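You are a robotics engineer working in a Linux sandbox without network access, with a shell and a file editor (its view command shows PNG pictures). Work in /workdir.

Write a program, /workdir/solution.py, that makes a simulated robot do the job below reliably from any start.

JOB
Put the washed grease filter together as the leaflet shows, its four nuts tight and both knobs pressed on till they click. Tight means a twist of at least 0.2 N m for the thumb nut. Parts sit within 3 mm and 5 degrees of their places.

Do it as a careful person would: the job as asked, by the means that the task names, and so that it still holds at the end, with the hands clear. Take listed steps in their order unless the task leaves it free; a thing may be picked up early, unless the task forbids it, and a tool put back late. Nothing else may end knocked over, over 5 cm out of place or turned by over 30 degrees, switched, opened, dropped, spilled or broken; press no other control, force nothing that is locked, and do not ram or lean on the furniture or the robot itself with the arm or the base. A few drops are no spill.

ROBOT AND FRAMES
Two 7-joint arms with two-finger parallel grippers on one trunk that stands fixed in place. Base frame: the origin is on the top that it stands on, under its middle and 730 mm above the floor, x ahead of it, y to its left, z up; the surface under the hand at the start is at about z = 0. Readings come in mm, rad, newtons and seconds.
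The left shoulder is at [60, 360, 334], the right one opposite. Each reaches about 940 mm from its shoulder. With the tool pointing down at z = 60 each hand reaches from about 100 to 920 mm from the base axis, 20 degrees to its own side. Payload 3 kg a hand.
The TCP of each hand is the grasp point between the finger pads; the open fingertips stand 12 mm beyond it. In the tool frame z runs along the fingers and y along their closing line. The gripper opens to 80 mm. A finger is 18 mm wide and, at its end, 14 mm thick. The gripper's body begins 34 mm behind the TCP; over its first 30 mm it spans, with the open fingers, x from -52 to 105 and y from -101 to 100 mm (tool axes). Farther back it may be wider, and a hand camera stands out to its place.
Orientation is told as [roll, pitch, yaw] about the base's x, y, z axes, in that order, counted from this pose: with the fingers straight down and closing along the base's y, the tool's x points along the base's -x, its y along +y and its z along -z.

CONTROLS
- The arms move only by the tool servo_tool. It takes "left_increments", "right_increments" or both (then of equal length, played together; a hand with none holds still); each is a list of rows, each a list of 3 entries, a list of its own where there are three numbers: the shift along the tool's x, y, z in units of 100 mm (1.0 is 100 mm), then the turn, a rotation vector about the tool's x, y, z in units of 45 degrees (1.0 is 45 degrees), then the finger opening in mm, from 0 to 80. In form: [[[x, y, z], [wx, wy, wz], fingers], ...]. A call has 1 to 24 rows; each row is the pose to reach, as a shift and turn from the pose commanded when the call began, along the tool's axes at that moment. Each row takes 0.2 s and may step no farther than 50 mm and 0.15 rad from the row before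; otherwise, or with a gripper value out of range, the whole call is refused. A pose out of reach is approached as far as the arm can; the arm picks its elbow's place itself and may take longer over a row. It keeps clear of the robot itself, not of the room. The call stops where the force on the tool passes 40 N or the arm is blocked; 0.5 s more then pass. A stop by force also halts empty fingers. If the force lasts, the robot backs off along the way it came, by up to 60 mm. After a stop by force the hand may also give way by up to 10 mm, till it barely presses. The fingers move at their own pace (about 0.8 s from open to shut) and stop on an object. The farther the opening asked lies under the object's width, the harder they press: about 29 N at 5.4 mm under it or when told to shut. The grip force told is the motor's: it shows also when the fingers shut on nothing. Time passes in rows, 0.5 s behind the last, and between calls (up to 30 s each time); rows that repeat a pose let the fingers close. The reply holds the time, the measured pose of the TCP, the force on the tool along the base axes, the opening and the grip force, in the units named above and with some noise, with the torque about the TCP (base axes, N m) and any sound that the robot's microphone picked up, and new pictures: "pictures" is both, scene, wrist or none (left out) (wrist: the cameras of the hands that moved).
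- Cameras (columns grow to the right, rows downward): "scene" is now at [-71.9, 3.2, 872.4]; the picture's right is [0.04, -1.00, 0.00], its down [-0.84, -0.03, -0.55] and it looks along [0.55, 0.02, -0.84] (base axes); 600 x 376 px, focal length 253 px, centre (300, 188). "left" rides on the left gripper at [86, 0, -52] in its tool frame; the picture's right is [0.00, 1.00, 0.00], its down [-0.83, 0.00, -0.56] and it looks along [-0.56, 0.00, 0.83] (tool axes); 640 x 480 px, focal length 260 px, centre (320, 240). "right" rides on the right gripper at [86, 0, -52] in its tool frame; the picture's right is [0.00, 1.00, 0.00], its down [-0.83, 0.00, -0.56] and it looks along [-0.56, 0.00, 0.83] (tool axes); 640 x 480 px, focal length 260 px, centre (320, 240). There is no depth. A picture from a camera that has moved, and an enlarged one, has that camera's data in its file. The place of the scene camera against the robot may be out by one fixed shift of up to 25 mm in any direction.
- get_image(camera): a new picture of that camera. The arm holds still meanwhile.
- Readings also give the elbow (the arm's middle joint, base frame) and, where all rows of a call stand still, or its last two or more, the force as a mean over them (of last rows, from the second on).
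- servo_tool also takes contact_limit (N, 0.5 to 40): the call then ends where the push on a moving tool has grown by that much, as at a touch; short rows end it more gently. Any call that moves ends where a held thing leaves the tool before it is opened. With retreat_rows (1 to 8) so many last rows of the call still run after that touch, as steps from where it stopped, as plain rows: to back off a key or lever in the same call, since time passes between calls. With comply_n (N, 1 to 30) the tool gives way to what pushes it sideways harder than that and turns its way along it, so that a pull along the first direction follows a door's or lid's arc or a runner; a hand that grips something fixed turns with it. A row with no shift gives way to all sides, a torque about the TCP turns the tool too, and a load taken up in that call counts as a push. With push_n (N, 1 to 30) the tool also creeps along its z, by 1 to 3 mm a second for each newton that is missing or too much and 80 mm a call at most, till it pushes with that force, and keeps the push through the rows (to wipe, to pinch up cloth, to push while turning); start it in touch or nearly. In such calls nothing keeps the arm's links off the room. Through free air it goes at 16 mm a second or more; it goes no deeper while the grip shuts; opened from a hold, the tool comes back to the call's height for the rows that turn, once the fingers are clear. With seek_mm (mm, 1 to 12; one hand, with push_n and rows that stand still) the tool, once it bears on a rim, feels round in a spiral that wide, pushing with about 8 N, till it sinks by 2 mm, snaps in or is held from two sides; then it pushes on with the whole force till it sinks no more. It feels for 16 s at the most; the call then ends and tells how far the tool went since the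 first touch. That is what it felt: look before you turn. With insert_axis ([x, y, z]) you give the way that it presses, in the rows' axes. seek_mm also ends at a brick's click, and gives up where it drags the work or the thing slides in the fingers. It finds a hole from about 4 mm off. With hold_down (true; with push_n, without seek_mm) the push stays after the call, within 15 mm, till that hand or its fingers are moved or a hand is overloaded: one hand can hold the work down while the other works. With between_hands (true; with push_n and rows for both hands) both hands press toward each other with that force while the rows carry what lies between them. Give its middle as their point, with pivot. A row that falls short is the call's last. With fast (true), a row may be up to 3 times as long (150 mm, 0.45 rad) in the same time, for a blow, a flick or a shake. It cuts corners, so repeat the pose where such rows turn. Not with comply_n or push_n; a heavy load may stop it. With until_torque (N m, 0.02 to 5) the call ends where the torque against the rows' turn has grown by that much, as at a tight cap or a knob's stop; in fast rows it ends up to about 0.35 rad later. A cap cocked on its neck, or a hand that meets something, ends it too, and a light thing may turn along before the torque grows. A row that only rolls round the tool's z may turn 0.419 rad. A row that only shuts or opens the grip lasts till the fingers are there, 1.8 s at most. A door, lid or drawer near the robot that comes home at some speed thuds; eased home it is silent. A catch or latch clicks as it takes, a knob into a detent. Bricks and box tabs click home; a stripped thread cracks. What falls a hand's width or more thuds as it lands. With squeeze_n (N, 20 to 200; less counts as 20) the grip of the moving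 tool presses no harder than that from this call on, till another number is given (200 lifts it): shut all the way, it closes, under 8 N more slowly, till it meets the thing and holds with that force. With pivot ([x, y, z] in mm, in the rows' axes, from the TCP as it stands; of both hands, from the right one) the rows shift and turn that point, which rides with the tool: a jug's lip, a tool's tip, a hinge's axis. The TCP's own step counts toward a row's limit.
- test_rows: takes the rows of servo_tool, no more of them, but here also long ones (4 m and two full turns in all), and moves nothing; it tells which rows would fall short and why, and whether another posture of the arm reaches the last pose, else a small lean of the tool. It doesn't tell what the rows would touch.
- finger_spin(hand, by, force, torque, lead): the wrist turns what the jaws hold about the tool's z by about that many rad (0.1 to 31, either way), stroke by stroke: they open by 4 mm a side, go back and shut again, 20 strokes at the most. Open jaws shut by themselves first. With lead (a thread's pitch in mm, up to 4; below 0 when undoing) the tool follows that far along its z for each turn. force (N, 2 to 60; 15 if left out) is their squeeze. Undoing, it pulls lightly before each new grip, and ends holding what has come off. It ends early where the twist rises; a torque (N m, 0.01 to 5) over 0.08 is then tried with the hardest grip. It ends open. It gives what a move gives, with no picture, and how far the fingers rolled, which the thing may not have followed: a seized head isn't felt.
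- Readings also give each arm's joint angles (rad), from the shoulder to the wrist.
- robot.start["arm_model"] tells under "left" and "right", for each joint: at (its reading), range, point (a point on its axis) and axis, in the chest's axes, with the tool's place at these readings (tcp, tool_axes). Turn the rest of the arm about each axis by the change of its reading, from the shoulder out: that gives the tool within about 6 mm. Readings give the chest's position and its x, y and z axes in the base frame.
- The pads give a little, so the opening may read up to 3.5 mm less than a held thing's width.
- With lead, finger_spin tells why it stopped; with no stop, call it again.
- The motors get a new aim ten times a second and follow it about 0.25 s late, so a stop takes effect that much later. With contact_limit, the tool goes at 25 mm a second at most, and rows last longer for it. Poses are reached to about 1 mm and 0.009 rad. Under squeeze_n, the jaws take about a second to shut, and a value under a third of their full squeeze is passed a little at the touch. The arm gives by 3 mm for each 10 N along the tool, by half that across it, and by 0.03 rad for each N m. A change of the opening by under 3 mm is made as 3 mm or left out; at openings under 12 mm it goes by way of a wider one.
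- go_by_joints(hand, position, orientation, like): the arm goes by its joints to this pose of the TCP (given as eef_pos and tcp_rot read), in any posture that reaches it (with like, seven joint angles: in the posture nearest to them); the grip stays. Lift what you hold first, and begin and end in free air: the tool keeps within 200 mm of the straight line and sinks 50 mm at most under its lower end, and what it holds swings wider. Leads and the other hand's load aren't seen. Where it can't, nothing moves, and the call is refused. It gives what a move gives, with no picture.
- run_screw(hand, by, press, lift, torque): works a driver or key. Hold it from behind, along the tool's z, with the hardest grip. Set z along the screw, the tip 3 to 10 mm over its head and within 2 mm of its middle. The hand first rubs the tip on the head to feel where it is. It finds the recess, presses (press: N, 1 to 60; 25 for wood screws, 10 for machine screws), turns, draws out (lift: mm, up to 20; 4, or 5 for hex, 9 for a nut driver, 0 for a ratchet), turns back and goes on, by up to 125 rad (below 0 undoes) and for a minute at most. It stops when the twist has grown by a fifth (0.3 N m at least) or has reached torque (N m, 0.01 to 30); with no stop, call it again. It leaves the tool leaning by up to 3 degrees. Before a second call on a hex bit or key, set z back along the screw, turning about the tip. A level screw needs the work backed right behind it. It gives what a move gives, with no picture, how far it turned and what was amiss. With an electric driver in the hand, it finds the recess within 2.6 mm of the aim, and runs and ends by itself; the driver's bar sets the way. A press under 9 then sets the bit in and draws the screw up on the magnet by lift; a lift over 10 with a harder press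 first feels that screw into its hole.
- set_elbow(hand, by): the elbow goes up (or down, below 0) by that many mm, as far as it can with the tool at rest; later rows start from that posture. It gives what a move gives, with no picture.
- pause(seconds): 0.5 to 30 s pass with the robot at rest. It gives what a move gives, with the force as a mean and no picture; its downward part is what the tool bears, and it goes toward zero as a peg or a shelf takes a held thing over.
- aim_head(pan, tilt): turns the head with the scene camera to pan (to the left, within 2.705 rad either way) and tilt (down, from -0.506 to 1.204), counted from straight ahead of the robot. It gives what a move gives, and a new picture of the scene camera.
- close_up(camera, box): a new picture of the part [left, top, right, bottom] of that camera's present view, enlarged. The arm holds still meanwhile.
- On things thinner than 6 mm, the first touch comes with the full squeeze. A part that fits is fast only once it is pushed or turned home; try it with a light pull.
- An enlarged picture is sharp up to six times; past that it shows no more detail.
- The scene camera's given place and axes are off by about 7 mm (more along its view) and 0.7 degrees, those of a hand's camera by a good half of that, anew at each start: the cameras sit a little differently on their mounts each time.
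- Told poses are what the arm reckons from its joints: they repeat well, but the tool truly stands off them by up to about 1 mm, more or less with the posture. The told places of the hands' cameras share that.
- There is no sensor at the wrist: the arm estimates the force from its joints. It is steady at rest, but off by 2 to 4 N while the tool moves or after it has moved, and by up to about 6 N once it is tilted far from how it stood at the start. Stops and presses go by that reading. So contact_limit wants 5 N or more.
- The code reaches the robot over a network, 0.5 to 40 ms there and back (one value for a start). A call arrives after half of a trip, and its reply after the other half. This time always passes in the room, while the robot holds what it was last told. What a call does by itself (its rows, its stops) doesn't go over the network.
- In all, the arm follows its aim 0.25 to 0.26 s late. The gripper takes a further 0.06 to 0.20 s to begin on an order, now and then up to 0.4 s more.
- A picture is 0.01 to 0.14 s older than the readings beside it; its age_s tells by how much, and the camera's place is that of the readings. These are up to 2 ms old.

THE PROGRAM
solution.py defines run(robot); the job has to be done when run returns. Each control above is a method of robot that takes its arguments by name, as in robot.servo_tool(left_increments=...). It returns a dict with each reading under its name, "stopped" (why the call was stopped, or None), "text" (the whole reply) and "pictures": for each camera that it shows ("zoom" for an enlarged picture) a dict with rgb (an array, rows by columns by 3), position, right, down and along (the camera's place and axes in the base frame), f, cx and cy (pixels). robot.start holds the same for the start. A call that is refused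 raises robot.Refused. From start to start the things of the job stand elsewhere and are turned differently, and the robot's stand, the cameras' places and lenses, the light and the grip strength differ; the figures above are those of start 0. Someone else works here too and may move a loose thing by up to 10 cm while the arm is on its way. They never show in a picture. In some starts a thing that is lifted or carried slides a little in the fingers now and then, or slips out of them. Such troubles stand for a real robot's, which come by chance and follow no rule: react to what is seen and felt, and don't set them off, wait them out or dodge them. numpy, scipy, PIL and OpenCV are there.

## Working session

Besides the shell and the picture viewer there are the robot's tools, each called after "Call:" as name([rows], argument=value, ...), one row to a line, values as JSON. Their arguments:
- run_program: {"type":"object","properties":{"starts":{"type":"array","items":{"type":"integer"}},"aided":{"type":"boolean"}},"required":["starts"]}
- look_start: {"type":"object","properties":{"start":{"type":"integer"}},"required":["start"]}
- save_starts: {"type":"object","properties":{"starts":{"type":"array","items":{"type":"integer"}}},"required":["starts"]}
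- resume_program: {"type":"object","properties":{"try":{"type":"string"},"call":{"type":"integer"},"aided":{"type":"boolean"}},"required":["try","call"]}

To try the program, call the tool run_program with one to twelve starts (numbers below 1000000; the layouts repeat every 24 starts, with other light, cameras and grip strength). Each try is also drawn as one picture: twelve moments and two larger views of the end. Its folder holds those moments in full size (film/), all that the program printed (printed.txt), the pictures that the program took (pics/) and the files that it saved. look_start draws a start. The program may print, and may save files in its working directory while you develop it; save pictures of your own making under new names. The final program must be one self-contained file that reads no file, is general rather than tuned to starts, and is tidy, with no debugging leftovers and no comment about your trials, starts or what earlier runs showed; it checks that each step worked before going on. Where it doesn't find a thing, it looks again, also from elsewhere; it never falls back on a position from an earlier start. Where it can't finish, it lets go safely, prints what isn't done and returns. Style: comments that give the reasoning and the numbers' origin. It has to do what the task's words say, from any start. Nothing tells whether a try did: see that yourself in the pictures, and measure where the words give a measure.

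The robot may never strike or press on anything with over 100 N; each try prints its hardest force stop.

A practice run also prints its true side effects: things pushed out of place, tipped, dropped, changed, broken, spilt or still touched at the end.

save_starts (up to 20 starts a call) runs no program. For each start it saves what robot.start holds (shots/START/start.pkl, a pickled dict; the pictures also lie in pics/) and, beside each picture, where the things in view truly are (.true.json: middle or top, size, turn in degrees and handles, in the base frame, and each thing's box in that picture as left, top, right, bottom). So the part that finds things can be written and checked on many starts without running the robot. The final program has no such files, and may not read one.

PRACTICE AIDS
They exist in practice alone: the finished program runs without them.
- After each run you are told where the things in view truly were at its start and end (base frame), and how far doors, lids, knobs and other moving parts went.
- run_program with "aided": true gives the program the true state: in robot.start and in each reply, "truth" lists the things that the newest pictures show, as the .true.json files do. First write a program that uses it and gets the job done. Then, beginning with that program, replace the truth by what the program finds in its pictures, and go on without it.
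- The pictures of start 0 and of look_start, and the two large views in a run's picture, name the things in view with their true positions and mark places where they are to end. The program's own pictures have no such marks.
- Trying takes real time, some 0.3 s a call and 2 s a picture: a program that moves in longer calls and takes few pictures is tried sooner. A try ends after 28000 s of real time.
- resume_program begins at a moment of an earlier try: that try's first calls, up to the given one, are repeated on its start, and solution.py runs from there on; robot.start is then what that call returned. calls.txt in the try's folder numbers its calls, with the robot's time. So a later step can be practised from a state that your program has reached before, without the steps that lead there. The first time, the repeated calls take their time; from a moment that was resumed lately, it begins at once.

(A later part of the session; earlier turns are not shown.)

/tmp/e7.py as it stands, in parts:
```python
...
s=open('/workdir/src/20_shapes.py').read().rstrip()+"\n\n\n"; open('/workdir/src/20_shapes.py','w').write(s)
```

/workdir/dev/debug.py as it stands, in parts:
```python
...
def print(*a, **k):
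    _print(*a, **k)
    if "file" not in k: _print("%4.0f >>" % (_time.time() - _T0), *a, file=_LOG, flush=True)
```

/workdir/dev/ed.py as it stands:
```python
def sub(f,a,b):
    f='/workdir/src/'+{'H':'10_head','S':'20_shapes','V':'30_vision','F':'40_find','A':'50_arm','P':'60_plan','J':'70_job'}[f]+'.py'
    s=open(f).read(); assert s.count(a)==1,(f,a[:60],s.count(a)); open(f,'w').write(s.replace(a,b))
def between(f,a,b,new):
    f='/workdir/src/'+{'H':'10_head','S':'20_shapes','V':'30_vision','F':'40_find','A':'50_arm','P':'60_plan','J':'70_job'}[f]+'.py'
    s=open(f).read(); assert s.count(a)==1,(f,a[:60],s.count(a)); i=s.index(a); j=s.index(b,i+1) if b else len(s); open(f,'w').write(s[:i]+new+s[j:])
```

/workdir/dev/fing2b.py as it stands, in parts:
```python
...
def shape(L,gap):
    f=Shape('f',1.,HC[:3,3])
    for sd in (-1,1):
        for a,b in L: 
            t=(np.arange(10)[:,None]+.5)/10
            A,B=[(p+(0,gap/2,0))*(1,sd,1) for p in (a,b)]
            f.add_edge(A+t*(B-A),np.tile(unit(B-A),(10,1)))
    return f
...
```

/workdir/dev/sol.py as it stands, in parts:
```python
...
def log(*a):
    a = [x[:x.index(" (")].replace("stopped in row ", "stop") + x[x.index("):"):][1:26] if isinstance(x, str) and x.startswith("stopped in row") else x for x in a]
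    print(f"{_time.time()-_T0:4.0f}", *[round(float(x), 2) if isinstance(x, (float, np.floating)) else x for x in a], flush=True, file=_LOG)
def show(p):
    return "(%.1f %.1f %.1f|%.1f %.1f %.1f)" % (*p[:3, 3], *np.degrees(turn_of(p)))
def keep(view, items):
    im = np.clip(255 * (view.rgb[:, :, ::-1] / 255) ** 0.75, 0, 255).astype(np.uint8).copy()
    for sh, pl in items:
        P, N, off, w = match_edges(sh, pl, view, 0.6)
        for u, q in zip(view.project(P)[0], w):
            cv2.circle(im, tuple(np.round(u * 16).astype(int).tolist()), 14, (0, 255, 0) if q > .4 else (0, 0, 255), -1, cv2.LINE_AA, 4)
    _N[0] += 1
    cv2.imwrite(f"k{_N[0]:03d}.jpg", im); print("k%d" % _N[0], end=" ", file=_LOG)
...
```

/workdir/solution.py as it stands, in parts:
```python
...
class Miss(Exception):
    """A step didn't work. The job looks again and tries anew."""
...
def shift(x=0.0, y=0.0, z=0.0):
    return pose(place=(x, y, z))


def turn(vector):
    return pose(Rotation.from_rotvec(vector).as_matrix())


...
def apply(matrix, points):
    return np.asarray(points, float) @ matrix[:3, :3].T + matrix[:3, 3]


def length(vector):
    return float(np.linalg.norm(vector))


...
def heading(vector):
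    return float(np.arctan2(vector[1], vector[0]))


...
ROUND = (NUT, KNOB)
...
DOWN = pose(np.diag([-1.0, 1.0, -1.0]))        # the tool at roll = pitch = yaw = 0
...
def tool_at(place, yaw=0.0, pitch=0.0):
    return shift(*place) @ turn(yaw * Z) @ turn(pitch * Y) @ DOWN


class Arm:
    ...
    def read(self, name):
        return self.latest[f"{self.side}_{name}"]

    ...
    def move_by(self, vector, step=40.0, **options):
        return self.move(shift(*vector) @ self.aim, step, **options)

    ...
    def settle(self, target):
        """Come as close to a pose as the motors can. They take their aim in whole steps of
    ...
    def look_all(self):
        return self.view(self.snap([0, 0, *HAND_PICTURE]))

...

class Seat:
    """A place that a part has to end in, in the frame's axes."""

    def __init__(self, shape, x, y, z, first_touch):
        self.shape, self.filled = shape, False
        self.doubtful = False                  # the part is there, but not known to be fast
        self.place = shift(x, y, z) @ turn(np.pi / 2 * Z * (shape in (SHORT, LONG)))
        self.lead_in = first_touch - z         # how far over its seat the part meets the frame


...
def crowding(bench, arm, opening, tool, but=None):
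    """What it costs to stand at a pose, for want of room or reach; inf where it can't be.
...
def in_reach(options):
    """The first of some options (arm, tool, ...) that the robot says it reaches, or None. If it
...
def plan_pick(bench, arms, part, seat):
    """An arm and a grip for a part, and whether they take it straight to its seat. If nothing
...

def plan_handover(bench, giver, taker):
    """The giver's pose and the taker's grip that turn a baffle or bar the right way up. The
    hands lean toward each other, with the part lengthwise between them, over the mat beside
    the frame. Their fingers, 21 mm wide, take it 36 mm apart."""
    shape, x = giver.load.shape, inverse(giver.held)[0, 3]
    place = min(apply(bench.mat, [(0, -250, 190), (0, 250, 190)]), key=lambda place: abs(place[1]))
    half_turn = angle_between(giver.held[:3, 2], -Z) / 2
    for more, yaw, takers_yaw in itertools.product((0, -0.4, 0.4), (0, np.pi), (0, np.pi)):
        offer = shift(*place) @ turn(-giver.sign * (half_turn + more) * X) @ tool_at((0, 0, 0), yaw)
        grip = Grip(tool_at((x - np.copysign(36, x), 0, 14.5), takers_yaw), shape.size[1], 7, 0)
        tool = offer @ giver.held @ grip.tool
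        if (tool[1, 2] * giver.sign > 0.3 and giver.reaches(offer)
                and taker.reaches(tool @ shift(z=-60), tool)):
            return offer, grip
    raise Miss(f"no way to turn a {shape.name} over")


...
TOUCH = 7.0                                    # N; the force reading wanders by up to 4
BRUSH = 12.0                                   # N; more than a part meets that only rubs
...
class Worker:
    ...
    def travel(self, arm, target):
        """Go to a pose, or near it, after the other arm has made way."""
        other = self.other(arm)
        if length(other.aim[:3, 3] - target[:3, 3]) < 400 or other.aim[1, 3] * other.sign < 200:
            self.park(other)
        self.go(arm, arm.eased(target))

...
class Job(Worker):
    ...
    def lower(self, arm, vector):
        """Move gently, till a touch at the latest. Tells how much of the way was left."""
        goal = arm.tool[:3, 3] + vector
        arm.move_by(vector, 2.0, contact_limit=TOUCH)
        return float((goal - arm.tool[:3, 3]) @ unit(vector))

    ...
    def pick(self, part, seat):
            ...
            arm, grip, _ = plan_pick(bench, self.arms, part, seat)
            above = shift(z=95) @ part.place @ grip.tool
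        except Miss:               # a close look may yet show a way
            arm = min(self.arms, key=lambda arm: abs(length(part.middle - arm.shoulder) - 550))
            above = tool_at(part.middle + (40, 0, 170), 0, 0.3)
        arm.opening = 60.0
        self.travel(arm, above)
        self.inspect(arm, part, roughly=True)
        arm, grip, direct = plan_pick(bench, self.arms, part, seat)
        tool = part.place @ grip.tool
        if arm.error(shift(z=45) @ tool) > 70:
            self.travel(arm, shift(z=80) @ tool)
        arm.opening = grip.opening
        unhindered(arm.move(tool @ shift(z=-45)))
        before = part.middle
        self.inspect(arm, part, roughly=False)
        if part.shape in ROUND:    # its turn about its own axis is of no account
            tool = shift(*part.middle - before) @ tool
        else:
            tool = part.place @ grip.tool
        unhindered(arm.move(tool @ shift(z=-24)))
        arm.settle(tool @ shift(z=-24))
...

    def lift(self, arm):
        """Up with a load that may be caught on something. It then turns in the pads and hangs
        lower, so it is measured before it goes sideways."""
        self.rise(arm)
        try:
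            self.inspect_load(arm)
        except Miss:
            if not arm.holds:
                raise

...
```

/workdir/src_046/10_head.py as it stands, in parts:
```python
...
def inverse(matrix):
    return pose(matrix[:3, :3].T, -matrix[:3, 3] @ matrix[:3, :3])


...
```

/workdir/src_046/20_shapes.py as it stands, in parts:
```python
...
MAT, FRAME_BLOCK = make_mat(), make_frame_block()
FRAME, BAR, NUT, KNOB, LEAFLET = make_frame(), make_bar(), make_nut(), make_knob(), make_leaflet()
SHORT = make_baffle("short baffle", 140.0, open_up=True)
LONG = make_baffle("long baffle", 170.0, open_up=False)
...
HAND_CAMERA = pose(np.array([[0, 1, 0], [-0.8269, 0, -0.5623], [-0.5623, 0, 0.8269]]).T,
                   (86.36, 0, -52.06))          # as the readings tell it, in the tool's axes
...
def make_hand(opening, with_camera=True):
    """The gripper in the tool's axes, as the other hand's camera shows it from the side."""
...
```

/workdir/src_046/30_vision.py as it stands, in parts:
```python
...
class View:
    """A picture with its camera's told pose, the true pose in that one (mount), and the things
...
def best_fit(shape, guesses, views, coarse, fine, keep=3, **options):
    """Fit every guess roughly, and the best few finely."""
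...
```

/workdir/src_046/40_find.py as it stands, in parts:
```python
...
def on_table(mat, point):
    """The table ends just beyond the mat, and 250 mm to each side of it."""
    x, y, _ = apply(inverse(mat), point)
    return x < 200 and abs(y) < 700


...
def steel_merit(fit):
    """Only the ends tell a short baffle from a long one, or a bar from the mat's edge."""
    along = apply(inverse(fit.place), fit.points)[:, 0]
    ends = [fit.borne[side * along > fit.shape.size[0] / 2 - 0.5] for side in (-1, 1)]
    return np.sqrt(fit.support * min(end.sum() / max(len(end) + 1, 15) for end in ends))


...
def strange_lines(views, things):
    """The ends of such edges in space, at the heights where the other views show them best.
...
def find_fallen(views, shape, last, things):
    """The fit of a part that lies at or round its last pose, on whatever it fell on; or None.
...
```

```bash
cd /workdir && sed -n '/^def on_table/,/^class /p' src/40_find.py; PYTHONPATH=dev python3 - <<'E'
from ed import *
sub("P", '''def plan_handover(bench, giver, taker):''', '''def plan_drag(bench, arms, part):
    """An arm, its pose with the fingertips on a part, and the way to draw that part along: by
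    45 mm, room for an open finger and as much again, and across its length. Drawn away from
    where its top points, a part that lies on its side or its pin also rolls upright."""
    yaws = (np.arange(12) * np.pi / 6 if part.shape in ROUND
            else heading(part.place[:3, 0]) + np.array([0.5, -0.5]) * np.pi)
    options = []
    for yaw in yaws:
        way = apply(turn(yaw * Z), X)
        room = bench.room(part.shape, shift(*45 * way) @ part.place, part)
        if room < 2 or not on_table(bench.mat, part.middle + 90 * way):
            continue
        for arm, ahead, flip in itertools.product(arms, (-3, 0, 3, 6), (0, np.pi)):
            tool = tool_at(part.middle + ahead * way + 12 * Z, yaw + flip)
            cost = sum(crowding(bench, arm, DRAG_OPENING, shift(*far * way) @ tool, part)
                       for far in (0, 45))
            if cost < np.inf:
                cost += 2 * ahead - min(room, 30) / 2 + 15 * way @ part.place[:3, 2]
                options.append((cost, (arm, tool, 45 * way)))
    option = in_reach(option for _, option in sorted(options, key=lambda option: option[0]))
    if not option:
        raise Miss(f"no way to take a {part.shape.name}, nor to draw it free")
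    return option


def plan_handover(bench, giver, taker):''')
sub("P", '''class Seat:''', '''DRAG_OPENING = 16.0               # the fingertips straddle a bar's pin, and still bear on a knob


class Seat:''')
sub("J", '''        arm, grip, direct = plan_pick(bench, self.arms, part, seat)
        log("pick"''', '''        try:
            arm, grip, direct = plan_pick(bench, self.arms, part, seat)
        except Miss:
            self.drag(part)
            raise
        log("pick"''')
sub("J", '''    def lift(self, arm):''', '''    def drag(self, part):
        """Draw a part that offers no grip out of its corner, with the fingertips pressed on it.
        It may slip or roll, so it counts as astray till it is seen again."""
        arm, tool, way = plan_drag(self.bench, self.arms, part)
        log("drag", arm.side, show(tool @ DOWN), way, show(part.place))
        arm.opening = DRAG_OPENING
        self.travel(arm, shift(z=30) @ tool)
        arm.settle(shift(z=30) @ tool)
        self.bench.loose.remove(part)
        self.missing = part.shape, shift(*way) @ part.place
        self.lower(arm, -35 * Z)
        log("touched", show(arm.tool @ DOWN), arm.read("wrist_force")); keep(arm.look_all(), [])
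        reply = arm.move_by(way, 3.0, push_n=TOUCH, contact_limit=2 * BRUSH)
        log("dragged", show(arm.tool @ DOWN), arm.read("wrist_force"), reply["stopped"]); keep(arm.look_all(), [])
        arm.aim = arm.tool

    def lift(self, arm):''')
E
cat > dev/n.py <<'E'
_run2 = run
def run(robot):
    global FILLED, POINT
    FILLED, POINT = 9, (546, -51, 17)
    _run2(robot)
E
sh dev/build.sh dev/r10.py dev/n.py; python3 -c "import ast;ast.parse(open('solution.py').read())"
```

```text
def on_table(mat, point):
    """The table ends just beyond the mat, and 250 mm to each side of it."""
    x, y, _ = apply(inverse(mat), point)
    return x < 200 and abs(y) < 700


class Part:
```

Call:
resume_program(try="046_start16", call=314, aided=false)

```text
start 16: the program ran to its end; ended at 596 s after 47 calls; force stops 0; side effects: none; picture: runs/047_start16/film.png
truly, at the start (base frame, mm): filter frame middle [437.0, -52.0, 37.0], turned 91.0 degrees; short baffle middle [652.0, -337.0, 16.0], turned -5.0 degrees; short baffle middle [567.0, -308.0, 16.0], turned -179.0 degrees; short baffle middle [501.0, -309.0, 16.0], turned -179.0 degrees; short baffle middle [444.0, -426.0, 16.0], turned 1.0 degrees; short baffle middle [364.0, -340.0, 16.0], turned -162.0 degrees; long baffle middle [613.0, 272.0, 16.0], turned -18.0 degrees; long baffle middle [524.0, 221.0, 16.0], turned -179.0 degrees; long baffle middle [454.0, 220.0, 16.0], turned -179.0 degrees; long baffle middle [326.0, 426.0, 12.0], turned 163.0 degrees; clamp bar middle [632.0, -50.0, 18.0], turned 91.0 degrees; clamp bar middle [576.0, -50.0, 18.0], turned 91.0 degrees; lifting knob middle [369.0, -449.0, 20.0], turned 18.0 degrees; lifting knob middle [551.0, -419.0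, 20.0], turned -71.0 degrees; thumb nut middle [407.0, 370.0, 16.0], turned 79.0 degrees; thumb nut middle [311.0, 182.0, 11.0], turned -179.0 degrees
truly, at the end (base frame, mm): filter frame middle [437.0, -52.0, 37.0], turned 91.0 degrees; short baffle middle [437.0, 4.0, 24.0], turned -89.0 degrees; short baffle middle [437.0, 59.0, 24.0], turned 91.0 degrees; short baffle middle [439.0, -164.0, 24.0], turned -89.0 degrees; short baffle middle [437.0, -52.0, 24.0], turned 91.0 degrees; short baffle middle [439.0, -108.0, 24.0], turned -90.0 degrees; long baffle middle [439.0, -80.0, 32.0], turned 91.0 degrees; long baffle middle [436.0, 31.0, 32.0], turned -89.0 degrees; long baffle middle [439.0, -136.0, 32.0], turned -89.0 degrees; long baffle middle [438.0, -24.0, 32.0], turned -90.0 degrees; clamp bar middle [363.0, -53.0, 50.0], turned 90.0 degrees; clamp bar middle [546.0, -51.0, 17.0], turned 91.0 degrees; lifting knob middle [369.0, -449.0, 20.0], turned 18.0 degrees; lifting knob middle [551.0, -419.0, 20.0], turned -71.0 degrees; thumb nut middle [407.0, 370.0, 16.0], turned 79.0 degrees; thumb nut middle [311.0, 182.0, 11.0], turned -179.0 degrees
Giving up: enough.
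Not done: clamp bar, thumb nut, thumb nut, thumb nut, thumb nut, knob, knob.
```

```bash
cd /workdir; cut -c1-260 runs/047_start16/log.txt | head -50; ls runs/047_start16
```

```text
 569 parts t0.8(328 139) c0.7(633 -49) k0.5(551 -417) k0.5(368 -448)
 582 parts t0.9(406 371) t0.9(326 137) t0.8(573 397) c0.7(632 -49) k0.5(551 -417) k0.5(368 -448) t0.5(308 181)
 649 fallen [(0.45, 111, 111, np.False_, '(541 -36 48)', 'roll 90'), (0.45, 110, 110, np.False_, '(541 -36 48)', 'roll 90'), (0.49, 133, 90, np.False_, '(535 -47 49)', 'roll -117'), (0.51, 72, 72, np.False_, '(559 -54 -0)', 'roll -100')]
k1 k2 k3  670 inspect clamp bar 0.67 (632.9 -49.7 8.1|0.2 0.3 90.5) was (632.5 -49.9 8.1|0.5 0.6 90.8)
k4  671 pick right True (0.0 0.0 14.5|0.0 0.0 0.0) 38.0
 673 inspect clamp bar 0.67 (632.3 -49.3 8.8|0.2 0.4 90.5) was (632.9 -49.7 8.1|0.2 0.3 90.5)
k5  678 shut 23.8 24.7 (-0.5 -0.3 0.0|0.0 0.0 -0.1)
 683 load 0.72 (2.4 0.4 -0.7|0.1 0.1 -0.1) in hand (2.4 0.4 13.8|0. gap 23.8
k6  683 frame 0.71 181 (-0.8 0.5 -0.4|-0.2 0.1 -0.1) q3 0.23 sag 1
k7  687 load 0.7 (1.0 0.1 -0.1|0.2 -0.2 0.1) in hand (3.3 0.4 13.7|0. gap 23.8
k8  690 lowered [0.0, -1.4, -1.5] (-0.4 0.4 27.6|0.2 -0.2 -0.1)
 697 push 8 {'seek_mm': 4} stop5: it sank and bears again None [-0.3, -1.7, -25.8]
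 697 over True (-2.1 0.6 1.5|0.1 -0.2 -0.1)
 702 confirm clamp bar 0.6 (1.6 0.3 1.1|-0.5 -0.2 -0.5) frame 0.56
k9 k10  702 >> Giving up: enough.
 707 >> Not done: clamp bar, thumb nut, thumb nut, thumb nut, thumb nut, knob, knob.
calls.txt
film
film.png
k001.jpg
k002.jpg
k003.jpg
k004.jpg
k005.jpg
k006.jpg
k007.jpg
k008.jpg
k009.jpg
k010.jpg
log.txt
pics
printed.txt
search000.pkl
solution.py
```

```bash
cd /workdir && sed -n '/^def at_rest/,/^def along_bar/p' src/40_find.py; sed -n '/^def strange_strokes/,/^def find_fallen/p' src/40_find.py; ls dev; python3 dev/mont.py 3 0.7 1 runs/047_start16/k00[123].jpg
```

```text
def at_rest(shape, spot, mat, margin):
    """A baffle's or bar's pose when it is laid down at a level spot. Across the mat's edge it
    tilts: it rests on the plane over the ground that lets its middle come lowest."""
    grid = shape.size * [(x, y, 0) for x in np.linspace(-0.5, 0.5, 35)
                         for y in np.linspace(-0.5, 0.5, 9)]
    ground = ground_at(mat, apply(spot, grid), margin)
    z, *slopes = linprog([1, 0, 0], -np.c_[np.ones(len(grid)), grid[:, :2]], -ground,
                         bounds=(None, None)).x
    return shift(*spot[:2, 3], z) @ pose(spot[:3, :3]) @ swing(Z, Z - (*slopes, 0))


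def attitudes(shape):
    """How a nut or knob can rest: upright, on its head, on its rim, or on rim and foot."""
    return [np.eye(4), turn(np.pi * X)] + [
        turn(yaw * Z) @ turn(tilt * X) @ turn(-yaw * Z) for tilt in (np.pi / 2, shape.lean)
        for yaw in np.arange(8) * np.pi / 4]


def ways_to_lie(shape, place, mat):
    """The poses in which a part can rest on the ground at about this place. Near the mat's
    edge, which is known only to some mm, it may or may not lie on the mat."""
    middle, ways = apply(place, shape.middle), []
    for margin in (-8, 0, 8):
        if shape in ROUND:
            lying = [shift(*middle) @ way @ shift(*-shape.middle) for way in attitudes(shape)]
            lying = [shift(z=ground_at(mat, middle, margin) - apply(way, shape.points)[:, 2].min())
                     @ way for way in lying]
        else:
            lying = [at_rest(shape, shift(*middle) @ turn(heading(place[:3, 0]) * Z), mat, margin)]
        ways += [way for way in lying if not any(np.allclose(way, w, atol=0.01) for w in ways)]
    return ways


def resting(shape, place):
    """Options for the fit of a part at rest: it may be off along the ground, but hardly in
    height or tilt."""
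    tilts = (0.05, 0.05, 0.4) if shape in ROUND else (0.03, 0.005, 0.1)
    return dict(slack=(6, 6, 0.7, *tilts), axes=turn(heading(place[:3, 0]) * Z)[:3, :3])


def along_bar(place, views, others=()):
def strange_strokes(view, things):
    """The ends, in pixels, of straight edges that no known thing accounts for."""
    image, grain = view.smoothed(1)
    level = 30 + 150 * grain
    edges = cv2.Canny(np.uint8(np.clip(15 * image, 0, 255)), level / 2, level, L2gradient=True)
    for shape, place in things:
        points, tangents = shape.edges_seen_from(apply(inverse(place), view.eye))
        strokes = apply(place, points[:, None] + tangents[:, None] * [[-4], [4]])
        strokes = view.project(strokes[view.sees(strokes.mean(axis=1))])[0]
        cv2.polylines(edges, strokes.round().astype(np.int32), False, 0, 4)
    strokes = cv2.HoughLinesP(cv2.dilate(edges, np.ones((2, 2))), 1, np.pi / 720, 50,
                              minLineLength=60, maxLineGap=8)
    return [] if strokes is None else strokes.reshape(-1, 2, 2) - 0.5


def strange_lines(views, things):
    """The ends of such edges in space, at the heights where the other views show them best.
    Long and clear ones come first."""
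    fields = {view: edge_field(view.rgb, np.ones(view.rgb.shape[:2], bool)) for view in views}
    heights, parts, lines = np.arange(4, 90, 2.0), np.linspace(0, 1, 20)[:, None], []
    for view in views:
        for stroke in strange_strokes(view, things):
            starts, ends = (view.ground(pixel, heights) for pixel in stroke)
            tracks = starts[:, None, None] * (1 - parts) + ends[:, None] * parts
            tracks, clear = tracks.reshape(-1, len(parts), 3), 1.0
            for other in views:
                pixels = other.project(tracks)[0]
                across, down = (pixels[:, -1] - pixels[:, 0]).T
                facing = 2 * np.arctan2(-down, across)
                field = sample(fields[other], pixels) * other.frames(tracks)[..., None]
                first, second = field.mean(axis=1).T
                clear *= np.maximum(first * np.cos(facing) + second * np.sin(facing), 0)
            start, end = tracks[clear.argmax(), [0, -1]]
            lines.append((clear.max() ** (1 / len(views)) * length(end - start), start, end))
    return [line[1:] for line in sorted(lines, key=lambda line: -line[0])]


def fallen_steel(views, shape, near, things):
    """For each strange edge of about the right length: the poses that have it as an upper edge.
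    An edge that lies on a known thing all along is no part's upper edge."""
    size, taken = shape.size, []
    for start, end in strange_lines(views, things):
        middle, axis, spare = (start + end) / 2, unit(end - start), size[0] - length(end - start)
        if (length(middle[:2] - near[:2]) > SCATTER or spare < -15 or abs(axis[2]) > 0.6
                or all(clearance(point, things) < 4 for point in (start, middle, end))
                or any(max(length(np.cross(point - at, along)) for point in (start, end)) < 3
                       and length(middle - at) < 15 for at, along in taken)):
            continue
        taken.append((middle, axis))
        line = shift(*middle) @ turn(heading(axis) * Z) @ turn(-np.arcsin(axis[2]) * Y)
        guesses = [line @ turn(roll * X) @ shift(x, y, -z) for roll in np.arange(20) * np.pi / 10
                   for x in ([0] if spare < 8 else [-spare / 2, spare / 2])
                   for y in (-size[1] / 2, size[1] / 2) for z in (0, size[2])]
        yield [guess for guess in guesses
               if size[2] / 2 - 3 < apply(guess, shape.middle)[2] < middle[2]]


def fallen_round(views, shape, near, things):
    """For each spot of the right colour and outline: the poses along its sight line."""
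    ways, spots = [way @ shift(*-shape.middle) for way in attitudes(shape)], []
    for view in views:
        for point, _ in find_blobs(view, shape, MAT_TOP + RIM):
            if length(point[:2] - near[:2]) < SCATTER:
                guesses = with_shadow([shift(*point) @ way for way in ways])
                spots.append((view, best_fit(shape, guesses, [view], (4, 2.5), (2, 1.5))))
    for view, fit in sorted(spots, key=lambda spot: -spot[1].support):
        guesses = [shift(*view.slide(fit.middle, height)) @ way
                   for height in range(12, 75, 7) for way in ways]
        if not any(is_known(shape, guess, things) for guess in guesses):
            yield guesses


def is_known(shape, place, things):
    """Whether one of the things is such a part, and nearer than two of them can lie."""
    return any(other is shape and length(apply(at, shape.middle) - apply(place, shape.middle)) < 9
               and (shape in ROUND or abs(at[:3, 0] @ place[:3, 0]) > 0.99) for other, at in things)


def find_fallen(views, shape, last, things):
base.py
build.sh
debug.py
ed.py
exp1.py
exp2.py
exp3.py
exp4.py
fing.py
fing0.pkl
fing1.pkl
fing2.pkl
fing2.py
fing2b.py
fing3.py
fl.pkl
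fr1.py
fr2.py
frv.pkl
lg.sh
lint.py
log.txt
m1.py
m2.py
m3.py
meas.py
mont.py
mounts
n.py
prof.py
r1.py
r10.py
r11.py
r12.py
r2.py
r3.py
r4.py
r5.py
r6.py
r7.py
r9.py
rounds.pkl
sol.py
strip.py
survey_run.py
t1.py
t10.py
t11.py
t12.py
t13.py
t14.py
t15.py
t16.py
t17.py
t18.py
t19.py
t2.py
t20.py
t21.py
t22.py
t22k.py
t23.py
t24.py
t3.py
t30.py
t31.py
t4.py
t5.py
t5.sh
t6.py
t7.py
t8.py
t9.py
util.py
```

View /workdir/v/a.png

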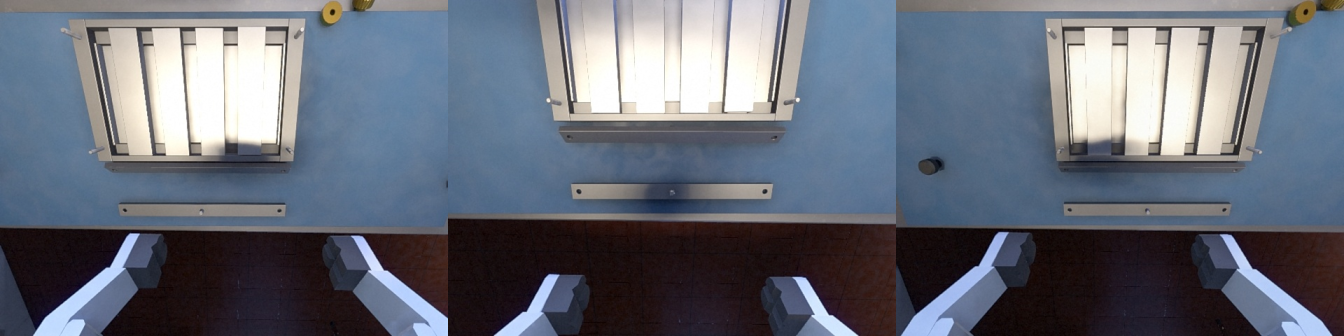

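```bash
cd /workdir && cat dev/t31.py | head -40; cat dev/base.py | head -30; grep -n "SCATTER" src/*.py | head -3; sed -n '/^class Fit/,$p' src/30_vision.py; sed -n '/^def match_edges/,/^class Fit/p' src/30_vision.py; nproc
```

```text
from t21 import *
import pickle
# offline check of the finders after tidying
run='039_start55'
M=mounts(run)
vs=[mosaic(run,k) for k in (3,8)] if os.path.exists(f'/workdir/runs/{run}/pics/008_zoom.png') else None
fs=sorted(glob.glob(f'/workdir/runs/{run}/pics/*_zoom.json')); k=[int(os.path.basename(f)[:3]) for f in fs[:8]]
vs=[mosaic(run,k[0]),mosaic(run,k[4])]
for v,s in zip(vs,('right','left')): v.mount=M[s]; v.screens=[(make_hand(80.,False),v.told@inverse(HAND_CAMERA))]
w=Worker.__new__(Worker); w.bench=Bench(); w.refuted=[]
print(w.note_furnishings(vs),show(w.bench.frame),show(w.bench.leaflet))
for v in vs: w.note_parts(v)
print([(p.shape.name[0],round(p.merit,1)) for p in w.bench.loose])
S={s.name:s for s in (FRAME,MAT,LEAFLET,SHORT,LONG,BAR,NUT,KNOB)}
for f in ('search046','search156'):
    d=pickle.load(open(f'/workdir/runs/{run}/{f}.pkl','rb'))
    views=[View(p,m,[(make_hand(80.,False),View(p).told@inverse(HAND_CAMERA))]) for p,m in d['views']]
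    r=find_fallen(views,S[d['shape']],d['point'],[(S[n],p) for n,p in d['things']]); print(d['shape'],r and show(r.place))
import numpy as np, cv2, time
from scipy.spatial.transform import Rotation as Rot
R0=np.diag([-1.,1.,-1.])
def rot(rpy): return Rot.from_euler('xyz',rpy).as_matrix()@R0
class Arm:
    def __init__(s,robot,side,st):
        s.r=robot; s.side=side; s.st=st; s.grip=80.
    @property
    def p(s): return np.array(s.st['r'][s.side+'_eef_pos'],float)
    @property
    def R(s): return rot(s.st['r'][s.side+'_tcp_rot'])
    def move(s,p=None,rpy=None,grip=None,step=45.,R=None,hold=0,**kw):
        p=s.p if p is None else np.array(p,float)
        if R is None: R=s.R if rpy is None else rot(rpy)
        if grip is not None: s.grip=grip
        while True:
            d=s.R.T@(p-s.p); w=Rot.from_matrix(s.R.T@R).as_rotvec()
            n=int(max(1,np.ceil(np.linalg.norm(d)/step),np.ceil(np.linalg.norm(w)/0.14)))
            m=min(n,24-hold)
            rows=[[list(d*k/n/100),list(w*k/n/(np.pi/4)),float(s.grip)] for k in range(1,m+1)]
            rows+= [rows[-1]]*hold
            r=s.r.servo_tool(**{s.side+'_increments':rows},**kw); s.st['r']=r
            if m==n or r['stopped']: return r
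    def zoom(s,box): return s.r.close_up(camera=s.side,box=box)['pictures']['zoom']
    def look(s,P,half,pics=1):
        c=s.campose()
        d=np.array(P,float)-c[0]; z=d@c[3]; u=320+260.5*(d@c[1])/z; v=240+260.5*(d@c[2])/z
        w=max(53.4,260.5*half/z); h=w*.75
        u=np.clip(u,w,640-w); v=np.clip(v,h,480-h)
        return s.zoom([float(u-w),float(v-h),float(u+w),float(v+h)])
src/40_find.py:318:SCATTER = 200.0                    # mm: twice as far as someone may move a part
src/40_find.py:364:        if (length(middle[:2] - near[:2]) > SCATTER or spare < -15 or abs(axis[2]) > 0.6
src/40_find.py:383:            if length(point[:2] - near[:2]) < SCATTER:
class Fit:
    """A shape's pose, adjusted till its edges lie on those in some views.

    reaches are how far the edges are sought in each round, from coarse to fine. slack is how
    far the first guess may be off: along and about the axes (x, y, z) of `axes`.

    support is the share of the visible edge points that the pictures bear out. Steel on steel
    has edges without contrast, so a right pose gets 0.5 to 0.9, less from afar, while chance
    gives up to about 0.3; the limits in this program lie between. score is the sum of what the
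    points have over chance, which makes different attitudes of one part comparable."""

    def __init__(self, shape, guess, views, reaches, slack=(10, 10, 10, 0.3, 0.3, 0.3),
                 others=(), axes=np.eye(3)):
        self.shape, self.place = shape, guess
        sight = np.vstack([np.linspace(self.middle, view.eye, 30) for view in views])
        spread = np.linalg.norm(shape.points - shape.middle, axis=1).max() + 15
        others = [(other, place) for other, place in others
                  if other.distance(apply(inverse(place), sight)) < spread]
        into = np.kron(np.eye(2), axes)
        prior = into @ np.diag(1 / np.square(slack)) @ into.T
        for reach in reaches:
            middle = self.middle
            points, normals, off, weight = self.matches(views, reach, others)
            rows = np.c_[normals, np.cross(points - middle, normals)]
            moved = np.r_[middle - apply(guess, shape.middle),
                          turn_of(self.place @ inverse(guess))]
            step, trust = np.zeros(6), weight
            for _ in range(4):
                # Neighbouring points share their errors, so each counts as only `reach` exact.
                weighted = rows.T * trust / reach ** 2
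                step = np.linalg.solve(weighted @ rows + prior, weighted @ off - prior @ moved)
                trust = weight / (1 + (2.5 * (off - rows @ step) / reach) ** 2)
            self.place = shift(*step[:3]) @ turned_about(self.place, middle, turn(step[3:]))
        self.points, _, _, self.borne = self.matches(views, reaches[-1], others)
        self.support = float(self.borne.mean()) if len(self.borne) > 20 else 0.0
        self.score = float((self.borne - 0.3).sum())

    @property
    def middle(self):
        return apply(self.place, self.shape.middle)

    def matches(self, views, reach, others):
        found = [match_edges(self.shape, self.place, view, reach, others) for view in views]
        return [np.concatenate(column) for column in zip(*found)]


def best_fit(shape, guesses, views, coarse, fine, keep=3, **options):
    """Fit every guess roughly, and the best few finely."""
    def ranked(places, reaches):
        return sorted((Fit(shape, place, views, reaches, **options) for place in places),
                      key=lambda fit: -fit.score)

    best = ranked([fit.place for fit in ranked(guesses, coarse)[:keep]], fine)[0]
    if shape is SHORT:             # the two edges of a wall are easily taken for each other
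        best = ranked([best.place @ shift(y=y) for y in (0, -SHEET, SHEET)], fine[-2:])[0]
    return best


def match_edges(shape, place, view, reach, others=()):
    """Search the picture across each visible edge point of a shape, about reach mm each way.
    Gives the points, the directions of search, how far off the picture's edge lies in them,
    and how clear it is (0 to 1)."""
    eye = view.eye
    points, tangents = shape.edges_seen_from(apply(inverse(place), eye))
    points, tangents = apply(place, points), tangents @ place[:3, :3].T
    normals = np.cross(unit(points - eye), tangents)
    keep = view.sees(points, others) & (np.linalg.norm(normals, axis=1) > 0.2)   # not end-on
    points, normals = points[keep], unit(normals[keep])
    if not len(points):
        return points, normals, np.zeros(0), np.zeros(0)
    pixels, depth = view.project(points)
    across = normals @ view.camera[:3, :2]
    mm_per_pixel = depth * np.linalg.norm(across, axis=1) / view.focal
    across = unit(across)
    # A wider search takes a more blurred picture, so that some ten samples each way span it.
    width = np.maximum(reach / mm_per_pixel, 1.0)
    blur = int(2 ** np.clip(np.round(np.log2(np.median(width) / 3)), 0, 3))
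    image, grain = view.smoothed(blur)
    count = int(min(np.ceil(3 * np.median(width) / blur), 24)) + 3
    offsets = np.arange(-count, count + 1) * blur / 2
    track = pixels[:, None] + across[:, None] * offsets[:, None]
    aside = across[:, None, ::-1] * (-blur, blur)
    left, right = sample(image, track - aside), sample(image, track + aside)
    # An edge is clear where the picture changes across it, but not along it or by mere grain.
    middle = (left + right) / 2
    step = ((middle[:, 4:] - middle[:, :-4]) ** 2).sum(axis=2)
    skew = ((left - right)[:, 2:-2] ** 2).sum(axis=2)
    clear = np.maximum(step - skew, 0) / (step + skew + (3 * grain + 0.05) ** 2)
    # A parabola through each peak places it finely. Near and strong peaks are preferred.
    step = np.sqrt(step)
    before, peak, after = step[:, :-2], step[:, 1:-1], step[:, 2:]
    found = offsets[3:-3] + blur / 4 * (before - after) / np.minimum(before - 2 * peak + after,
                                                                     -1e-6)
    clear = np.where((peak >= before) & (peak > after), clear[:, 1:-1], 0)
    merit = clear * peak ** 0.3 * np.exp(-(found / width[:, None]) ** 2)
    best = np.arange(len(points)), merit.argmax(axis=1)
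    off = np.where(clear[best] > 0, found[best], 0)
    return points, normals, off * mm_per_pixel, clear[best] * np.exp(-(off / width) ** 2)


class Fit:
2
```

```bash
cd /workdir && cat dev/t21.py | head -20; cat > dev/t32.py <<'E'
import sys,os,glob,pickle,time
os.chdir('/workdir/dev')
exec(''.join(open(f).read() for f in sorted(glob.glob('/workdir/src/*.py')))+open('/workdir/dev/debug.py').read())
S={s.name:s for s in (FRAME,MAT,LEAFLET,SHORT,LONG,BAR,NUT,KNOB)}
def load(f):
    d=pickle.load(open(f,'rb'))
    views=[View(p,m,[(make_hand(80.,False),View(p).told@inverse(HAND_CAMERA))]) for p,m in d['views']]
    return views,S[d['shape']],d['point'],[(S[n],p) for n,p in d['things']]
E
cat > dev/t33.py <<'E'
from t32 import *
views,shape,last,things=load('/workdir/runs/047_start16/search000.pkl')
t=time.time()
L=strange_lines(views,things); print(time.time()-t)
for a,b in L[:25]: print(a.round(),b.round())
for roll in (130,-130):
  g=shift(546,-51,19)@turn(np.radians(91)*Z)@turn(np.radians(roll)*X)@shift(*-BAR.middle)
  f=best_fit(BAR,[shift(x,0,z)@g for x in (-3,0,3) for z in (-2,0,2)],views,(4,2.5),(2,1.5,1,.7),others=things)
  print(roll,f.support,f.score,steel_merit(f),f.middle,np.degrees(np.arctan2(f.place[2,1],f.place[2,2])))
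  for v in views: keep(v,[(BAR,f.place)])
E
cd dev && python3 t33.py; ls k*.jpg | head
```

```text
from t9 import *
import re
@functools.lru_cache(None)
def thumbs(run):
    fs=sorted(glob.glob(f'/workdir/runs/{run}/pics/*_zoom.png'))
    return fs,np.array([cv2.resize(255*(cv2.imread(f)/255.)**.75,(64,48),interpolation=cv2.INTER_AREA) for f in fs])
def raw(run,k):
    fs,T=thumbs(run); t=cv2.resize(cv2.imread(f'/workdir/runs/{run}/k{k:03d}.jpg'),(64,48),interpolation=cv2.INTER_AREA)
    return fs[np.median(np.abs(T-t).reshape(len(T),-1),axis=1).argmin() if 0 else np.abs(T-t).reshape(len(T),-1).mean(axis=1).argmin()]
def unshow(s):
    a=[float(x) for x in s.replace('|',' ').split()]; return shift(*a[:3])@turn(np.radians(a[3:]))
if __name__=='__main__':
    out=[]
    for s in range(48,60):
        run=f'039_start{s}'; L=open(f'/workdir/runs/{run}/log.txt').read().split('\n'); M=mounts(run); side=None
        for i,l in enumerate(L):
            m=re.search(r'pick (left|right)',l)
            if m: side=m.group(1)
            m=re.search(r'inspect (thumb nut|knob) ([\d.]+) \((.*?)\) was \((.*?)\)',l)
            if m:
1.0065486431121826
[ 685. -453.    4.] [685. 297.   4.]
[ 684. -482.    4.] [685. 341.   4.]
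[ 687. -316.    4.] [688.  81.   4.]
[688.  23.   4.] [689. 320.   4.]
[ 548. -217.    4.] [545. 116.   4.]
[ 547. -216.    4.] [545.  24.   4.]
[ 546. -216.    4.] [544.  -7.   4.]
[ 548. -175.   54.] [544.  90.  58.]
[ 687. -419.    4.] [ 687. -258.    4.]
[521.  79.  24.] [347.  83.  16.]
[525.  86.  14.] [368.  84.  16.]
[544. -41.   4.] [544. 116.   4.]
[ 548. -183.   54.] [545.   9.  52.]
[688. 215.   4.] [685. 416.   4.]
[ 534. -111.   64.] [533.  74.  62.]
[ 534. -110.   66.] [533.  74.  60.]
[518.  83.  20.] [415.  86.  16.]
[523.  84.  30.] [427.  79.  38.]
[521.  81.  36.] [429.  81.  36.]
[ 369. -120.   12.] [ 508. -120.    8.]
[ 686. -266.    4.] [ 685. -175.    4.]
[ 686. -151.    4.] [685. -63.   4.]
[ 369. -120.   10.] [ 508. -120.    4.]
[ 685. -312.    4.] [ 684. -226.    4.]
[ 535. -125.   86.] [534. -19.  86.]
130 0.49434680123790414 84.34651173725038 0.20815277762591317 [548.59 -50.8   13.5 ] 159.91589125174315
-130 0.6163732258231769 182.23097807414985 0.5707140136053321 [549.58 -50.98  19.29] -134.00333033883618
k001.jpg
k002.jpg
k003.jpg
k004.jpg
k005.jpg
k006.jpg
```

```bash
cd /workdir && ls runs/*/search*.pkl | wc -l; cat > dev/t34.py <<'E'
from t32 import *
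for f in sorted(glob.glob('/workdir/runs/*/search*.pkl')):
    d=pickle.load(open(f,'rb'))
    if d['shape'] not in ('knob','thumb nut'): print(f[14:],d['shape'],show(d['point']))
E
cd dev; python3 t34.py
```

```text
158Traceback (most recent call last):
  File "/workdir/dev/t34.py", line 4, in <module>
    if d['shape'] not in ('knob','thumb nut'): print(f[14:],d['shape'],show(d['point']))
                                                                       ~~~~^^^^^^^^^^^^
  File "<string>", line 2299, in show
IndexError: too many indices for array: array is 1-dimensional, but 2 were indexed
```

```bash
cd /workdir && cat > dev/t34.py <<'E'
from t32 import *
import collections
c=collections.defaultdict(list)
for f in sorted(glob.glob('/workdir/runs/*/search*.pkl')):
    d=pickle.load(open(f,'rb'))
    if d['shape'] not in ('knob','thumb nut') and np.ndim(d['point'])==2: c[f.split('/')[3]].append(f[-7:-4]+d['shape'][0])
for k,v in c.items(): print(k,' '.join(v))
print(sum(map(len,c.values())))
E
cd dev; python3 t34.py; grep -h -A3 "fallen \[" ../runs/04[0-4]*/log.txt | grep "fallen \[" | cut -c1-170 | head -50
```

```text
030_start24 022s 047s 051s 054s 065s 068s 071s
030_start25 012s 017s
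030_start26 012s 080l 119l
030_start28 012s
030_start29 002s 007s 072l 087l 091l 096l 102l 133l 138l
030_start32 012s 050s 065l 097l 128l
031_start25 000s
032_start28 000s 005s
033_start24 000s 003s 015s 022s 031s 034s 038s 041s 060s 063s 066s 069s 072s 078s
034_start29 000l
035_start31 081l
035_start33 022s 089l 111c
035_start35 058s 083l 123c 144c 159c 174c 189c 207c 222c 237c 252c 267c
039_start48 085l
039_start55 046s
039_start56 002s 028s 054s
039_start59 022s 128c 133c
042_start73 032s
042_start76 076l
042_start77 022s
042_start78 002s
042_start80 045s
042_start81 042s 087l
042_start83 002s 073l
047_start16 000c
79
1349 fallen [(0.31, 3, -154, np.False_, '(320 417 21)', 'roll 1')]
1049 fallen [(0.72, 239, 239, True, '(603 322 15)', 'roll -180'), (0.72, 239, 239, True, '(603 322 15)', 'roll 180'), (0.72, 239, 239, True, '(603 322 15)', 'roll 180'), 
2255 fallen [(0.46, 43, 43, False, '(457 178 26)', 'roll -105'), (0.68, 28, 24, np.False_, '(454 64 15)', 'roll 57'), (0.65, 26, 20, np.False_, '(443 65 15)', 'roll 60'),
 470 fallen [(0.7, 251, 251, True, '(389 -358 16)', 'roll 0'), (0.7, 250, 250, True, '(389 -358 16)', 'roll 0'), (0.7, 250, 250, True, '(389 -358 16)', 'roll 0'), (0.7, 2
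1179 fallen [(0.79, 177, 177, True, '(581 403 19)', 'roll 1'), (0.79, 177, 177, True, '(581 403 19)', 'roll 1'), (0.79, 176, 176, True, '(581 403 19)', 'roll -0'), (0.15,
1726 fallen [(0.67, 132, 132, True, '(498 64 16)', 'roll -5'), (0.66, 131, 131, True, '(498 64 16)', 'roll -5'), (0.66, 131, 131, True, '(498 64 16)', 'roll -5'), (0.09, 
1808 fallen [(0.64, 130, 133, True, '(520 -118 49)', 'roll -2'), (0.64, 130, 133, True, '(520 -118 49)', 'roll -2'), (0.64, 129, 132, True, '(520 -118 49)', 'roll -2'), (
 764 fallen [(0.86, 217, 217, True, '(672 111 16)', 'roll -1'), (0.86, 217, 217, True, '(672 111 16)', 'roll -1'), (0.86, 217, 217, True, '(672 111 16)', 'roll -1'), (0.8
 468 fallen [(0.67, 152, 152, True, '(511 -237 15)', 'roll -2'), (0.67, 151, 151, True, '(511 -237 15)', 'roll -2'), (0.67, 151, 151, True, '(511 -237 15)', 'roll -2'), (
 263 fallen [(0.67, 220, 220, True, '(449 -293 15)', 'roll 0'), (0.67, 220, 220, True, '(449 -293 15)', 'roll 0'), (0.67, 220, 220, True, '(449 -293 15)', 'roll 0'), (0.6
 580 fallen [(0.57, 186, 193, True, '(577 -516 16)', 'roll -1'), (0.57, 186, 193, True, '(577 -516 16)', 'roll -1'), (0.57, 186, 193, True, '(577 -516 16)', 'roll -1'), (
2195 fallen [(0.52, 116, 116, True, '(636 -50 22)', 'roll -68'), (0.51, 115, 115, True, '(636 -50 22)', 'roll -68'), (0.51, 115, 115, True, '(636 -50 22)', 'roll -68'), (
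 553 fallen [(0.65, 192, 197, True, '(382 -365 16)', 'roll -4'), (0.67, 186, 189, True, '(382 -365 15)', 'roll -1'), (0.67, 186, 189, True, '(382 -365 15)', 'roll -1'), (
 887 fallen [(0.75, 205, 217, True, '(344 479 13)', 'roll -12'), (0.75, 205, 217, True, '(344 479 13)', 'roll -12'), (0.75, 205, 217, True, '(344 479 13)', 'roll -12'), (
1470 fallen [(0.8, 184, 184, True, '(446 390 19)', 'roll 1'), (0.8, 183, 183, True, '(445 390 20)', 'roll 1'), (0.8, 183, 183, True, '(445 390 20)', 'roll 1'), (0.08, -75
1505 fallen [(0.83, 187, 187, True, '(447 384 19)', 'roll 1'), (0.83, 185, 185, True, '(447 384 19)', 'roll 1'), (0.83, 184, 184, True, '(447 384 19)', 'roll 1'), (0.14, 
 302 fallen [(0.54, 174, 179, True, '(452 -106 39)', 'roll 49'), (0.54, 174, 179, True, '(452 -106 39)', 'roll 49'), (0.54, 167, 177, True, '(452 -106 39)', 'roll 53'), (
 939 fallen [(0.84, 212, 212, True, '(605 287 16)', 'roll -1'), (0.84, 212, 212, True, '(605 287 16)', 'roll -1'), (0.84, 212, 212, True, '(605 287 16)', 'roll -1'), (0.8
2247 fallen [(0.67, 180, 180, True, '(618 -426 26)', 'roll -2'), (0.67, 180, 180, True, '(618 -426 26)', 'roll -2'), (0.67, 180, 179, True, '(618 -426 26)', 'roll -2'), (
1800 fallen [(0.75, 152, 161, True, '(507 -228 60)', 'roll -1'), (0.76, 152, 160, True, '(507 -228 60)', 'roll -1'), (0.76, 145, 154, True, '(507 -228 60)', 'roll -1'), (
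1849 fallen [(0.75, 146, 157, True, '(509 -228 59)', 'roll 2'), (0.75, 145, 156, True, '(509 -228 59)', 'roll 2'), (0.75, 145, 156, True, '(509 -228 59)', 'roll 2'), (0.1
1914 fallen [(0.8, 165, 180, True, '(509 -231 60)', 'roll -1'), (0.79, 164, 179, True, '(509 -231 60)', 'roll -1'), (0.79, 163, 178, True, '(509 -231 60)', 'roll -1'), (0
 113 fallen [(0.56, 127, 127, True, '(406 208 21)', 'roll -90'), (0.56, 127, 127, True, '(406 208 21)', 'roll -90'), (0.56, 126, 126, True, '(406 208 21)', 'roll -90'), (
 803 fallen [(0.72, 150, 162, True, '(361 -226 60)', 'roll 2'), (0.71, 150, 162, True, '(361 -226 60)', 'roll 2'), (0.71, 150, 161, True, '(361 -226 60)', 'roll 2'), (0.7
1732 fallen [(0.63, 182, 182, True, '(461 157 23)', 'roll -57'), (0.63, 182, 182, True, '(461 157 23)', 'roll -57'), (0.63, 181, 181, True, '(461 157 23)', 'roll -57'), (
```

```bash
cd /workdir && PYTHONPATH=dev python3 - <<'E'
from ed import *
sub("F", '''def strange_lines(views, things):
    """The ends of such edges in space, at the heights where the other views show them best.
    Long and clear ones come first."""''', '''def strange_lines(views, things, longest):
    """The ends of such edges in space, at the heights where the other views show them best and
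    where they aren't too long. Long and clear ones come first."""''')
sub("F", '''            tracks, clear = tracks.reshape(-1, len(parts), 3), 1.0
''', '''            tracks = tracks.reshape(-1, len(parts), 3)
            clear = 1.0 * (np.linalg.norm(tracks[:, -1] - tracks[:, 0], axis=1) < longest)
''')
sub("F", '''    for start, end in strange_lines(views, things):''', '''    for start, end in strange_lines(views, things, size[0] + 8):''')
E
cat > dev/t35.py <<'E'
import sys,os,glob,pickle,time
os.chdir('/workdir/dev')
src=sys.argv[1]
exec(''.join(open(f).read() for f in sorted(glob.glob(f'/workdir/{src}/*.py')))+open('/workdir/dev/debug.py').read())
S={s.name:s for s in (FRAME,MAT,LEAFLET,SHORT,LONG,BAR,NUT,KNOB)}
for f in sorted(glob.glob('/workdir/runs/*/search*.pkl'))[::-1]:
    d=pickle.load(open(f,'rb'))
    if d['shape'] in ('knob','thumb nut') or np.ndim(d['point'])!=2 or f.split('/')[3]<'033': continue
    if '035_start35' in f and int(f[-7:-4])>150: continue
    views=[View(p,m,[(make_hand(80.,False),View(p).told@inverse(HAND_CAMERA))]) for p,m in d['views']]
    t=time.time()
    last=shift(*apply(d['point'],(0,0,0)))@shift(40,30,60)     # a useless last pose: only the finder counts
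    r=find_fallen(views,S[d['shape']],last,[(S[n],p) for n,p in d['things']])
    _print(f[14:25],f[-7:-4],d['shape'][0],r and '%4.0f %4.0f %3.0f roll %4.0f s%3.0f'%(*r.middle,np.degrees(np.arctan2(r.place[2,1],r.place[2,2])),r.score),flush=True)
E
cd dev; export OMP_NUM_THREADS=1 OPENBLAS_NUM_THREADS=1; (timeout 560 python3 t35.py src_046 > /tmp/a.txt &  timeout 560 python3 t35.py src > /tmp/b.txt; wait); paste /tmp/a.txt <(cut -c19- /tmp/b.txt) | column -t -s$'\t'
```

```text
bash: column: command not found
```

```bash
paste /tmp/a.txt <(cut -c19- /tmp/b.txt) | expand -t 52
```

```text
047_start16 000 c None                              None
042_start83 073 l  605  287  16 roll   -1 s212       605  287  16 roll   -1 s212
042_start83 002 s  452 -106  39 roll   49 s174       452 -106  39 roll   49 s174
042_start81 087 l  344  479  13 roll  -12 s205       344  479  13 roll  -12 s205
042_start81 042 s  382 -365  16 roll   -4 s192       382 -365  16 roll   -4 s192
042_start80 045 s  577 -516  16 roll   -1 s186       577 -516  16 roll   -1 s186
042_start78 002 s  449 -293  15 roll    0 s221       449 -293  15 roll    0 s221
042_start77 022 s  511 -237  15 roll   -2 s152       511 -237  15 roll   -2 s152
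042_start76 076 l  672  111  16 roll   -1 s217       672  111  16 roll   -1 s217
042_start73 032 s  389 -358  16 roll    0 s250       389 -358  16 roll    0 s250
039_start59 133 c  474   89  46 roll   -1 s248       474   89  46 roll   -1 s248
039_start59 128 c  475   88  46 roll    0 s249       475   88  46 roll    0 s249
039_start59 022 s  377 -309  16 roll    0 s198       377 -309  16 roll    0 s198
039_start56 054 s  575 -516  15 roll   -1 s248       575 -516  15 roll   -1 s248
039_start56 028 s  542 -360  16 roll   -2 s269       542 -360  16 roll   -2 s269
039_start56 002 s  441 -348  16 roll   -0 s286       441 -348  16 roll   -0 s286
039_start55 046 s  594 -441  15 roll   11 s228       594 -441  15 roll   11 s228
039_start48 085 l  601  482  12 roll   -9 s172       601  482  12 roll   -9 s172
035_start35 144 c  371    6  63 roll  165 s165       371    6  63 roll  165 s165
035_start35 123 c  586   15  14 roll   -2 s271       586   15  14 roll   -2 s271
035_start35 083 l  333  305  11 roll  -12 s126       333  305  11 roll  -12 s126
035_start35 058 s  590 -270  15 roll    1 s164       590 -270  15 roll    1 s164
035_start33 111 c  645   39  13 roll   -2 s237       645   39  13 roll   -2 s237
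035_start33 089 l  344  479  12 roll  -12 s197       344  479  12 roll  -12 s197
035_start33 022 s  542 -263   7 roll -170 s 64       542 -263   7 roll -170 s 64
035_start31 081 l None                              None
```

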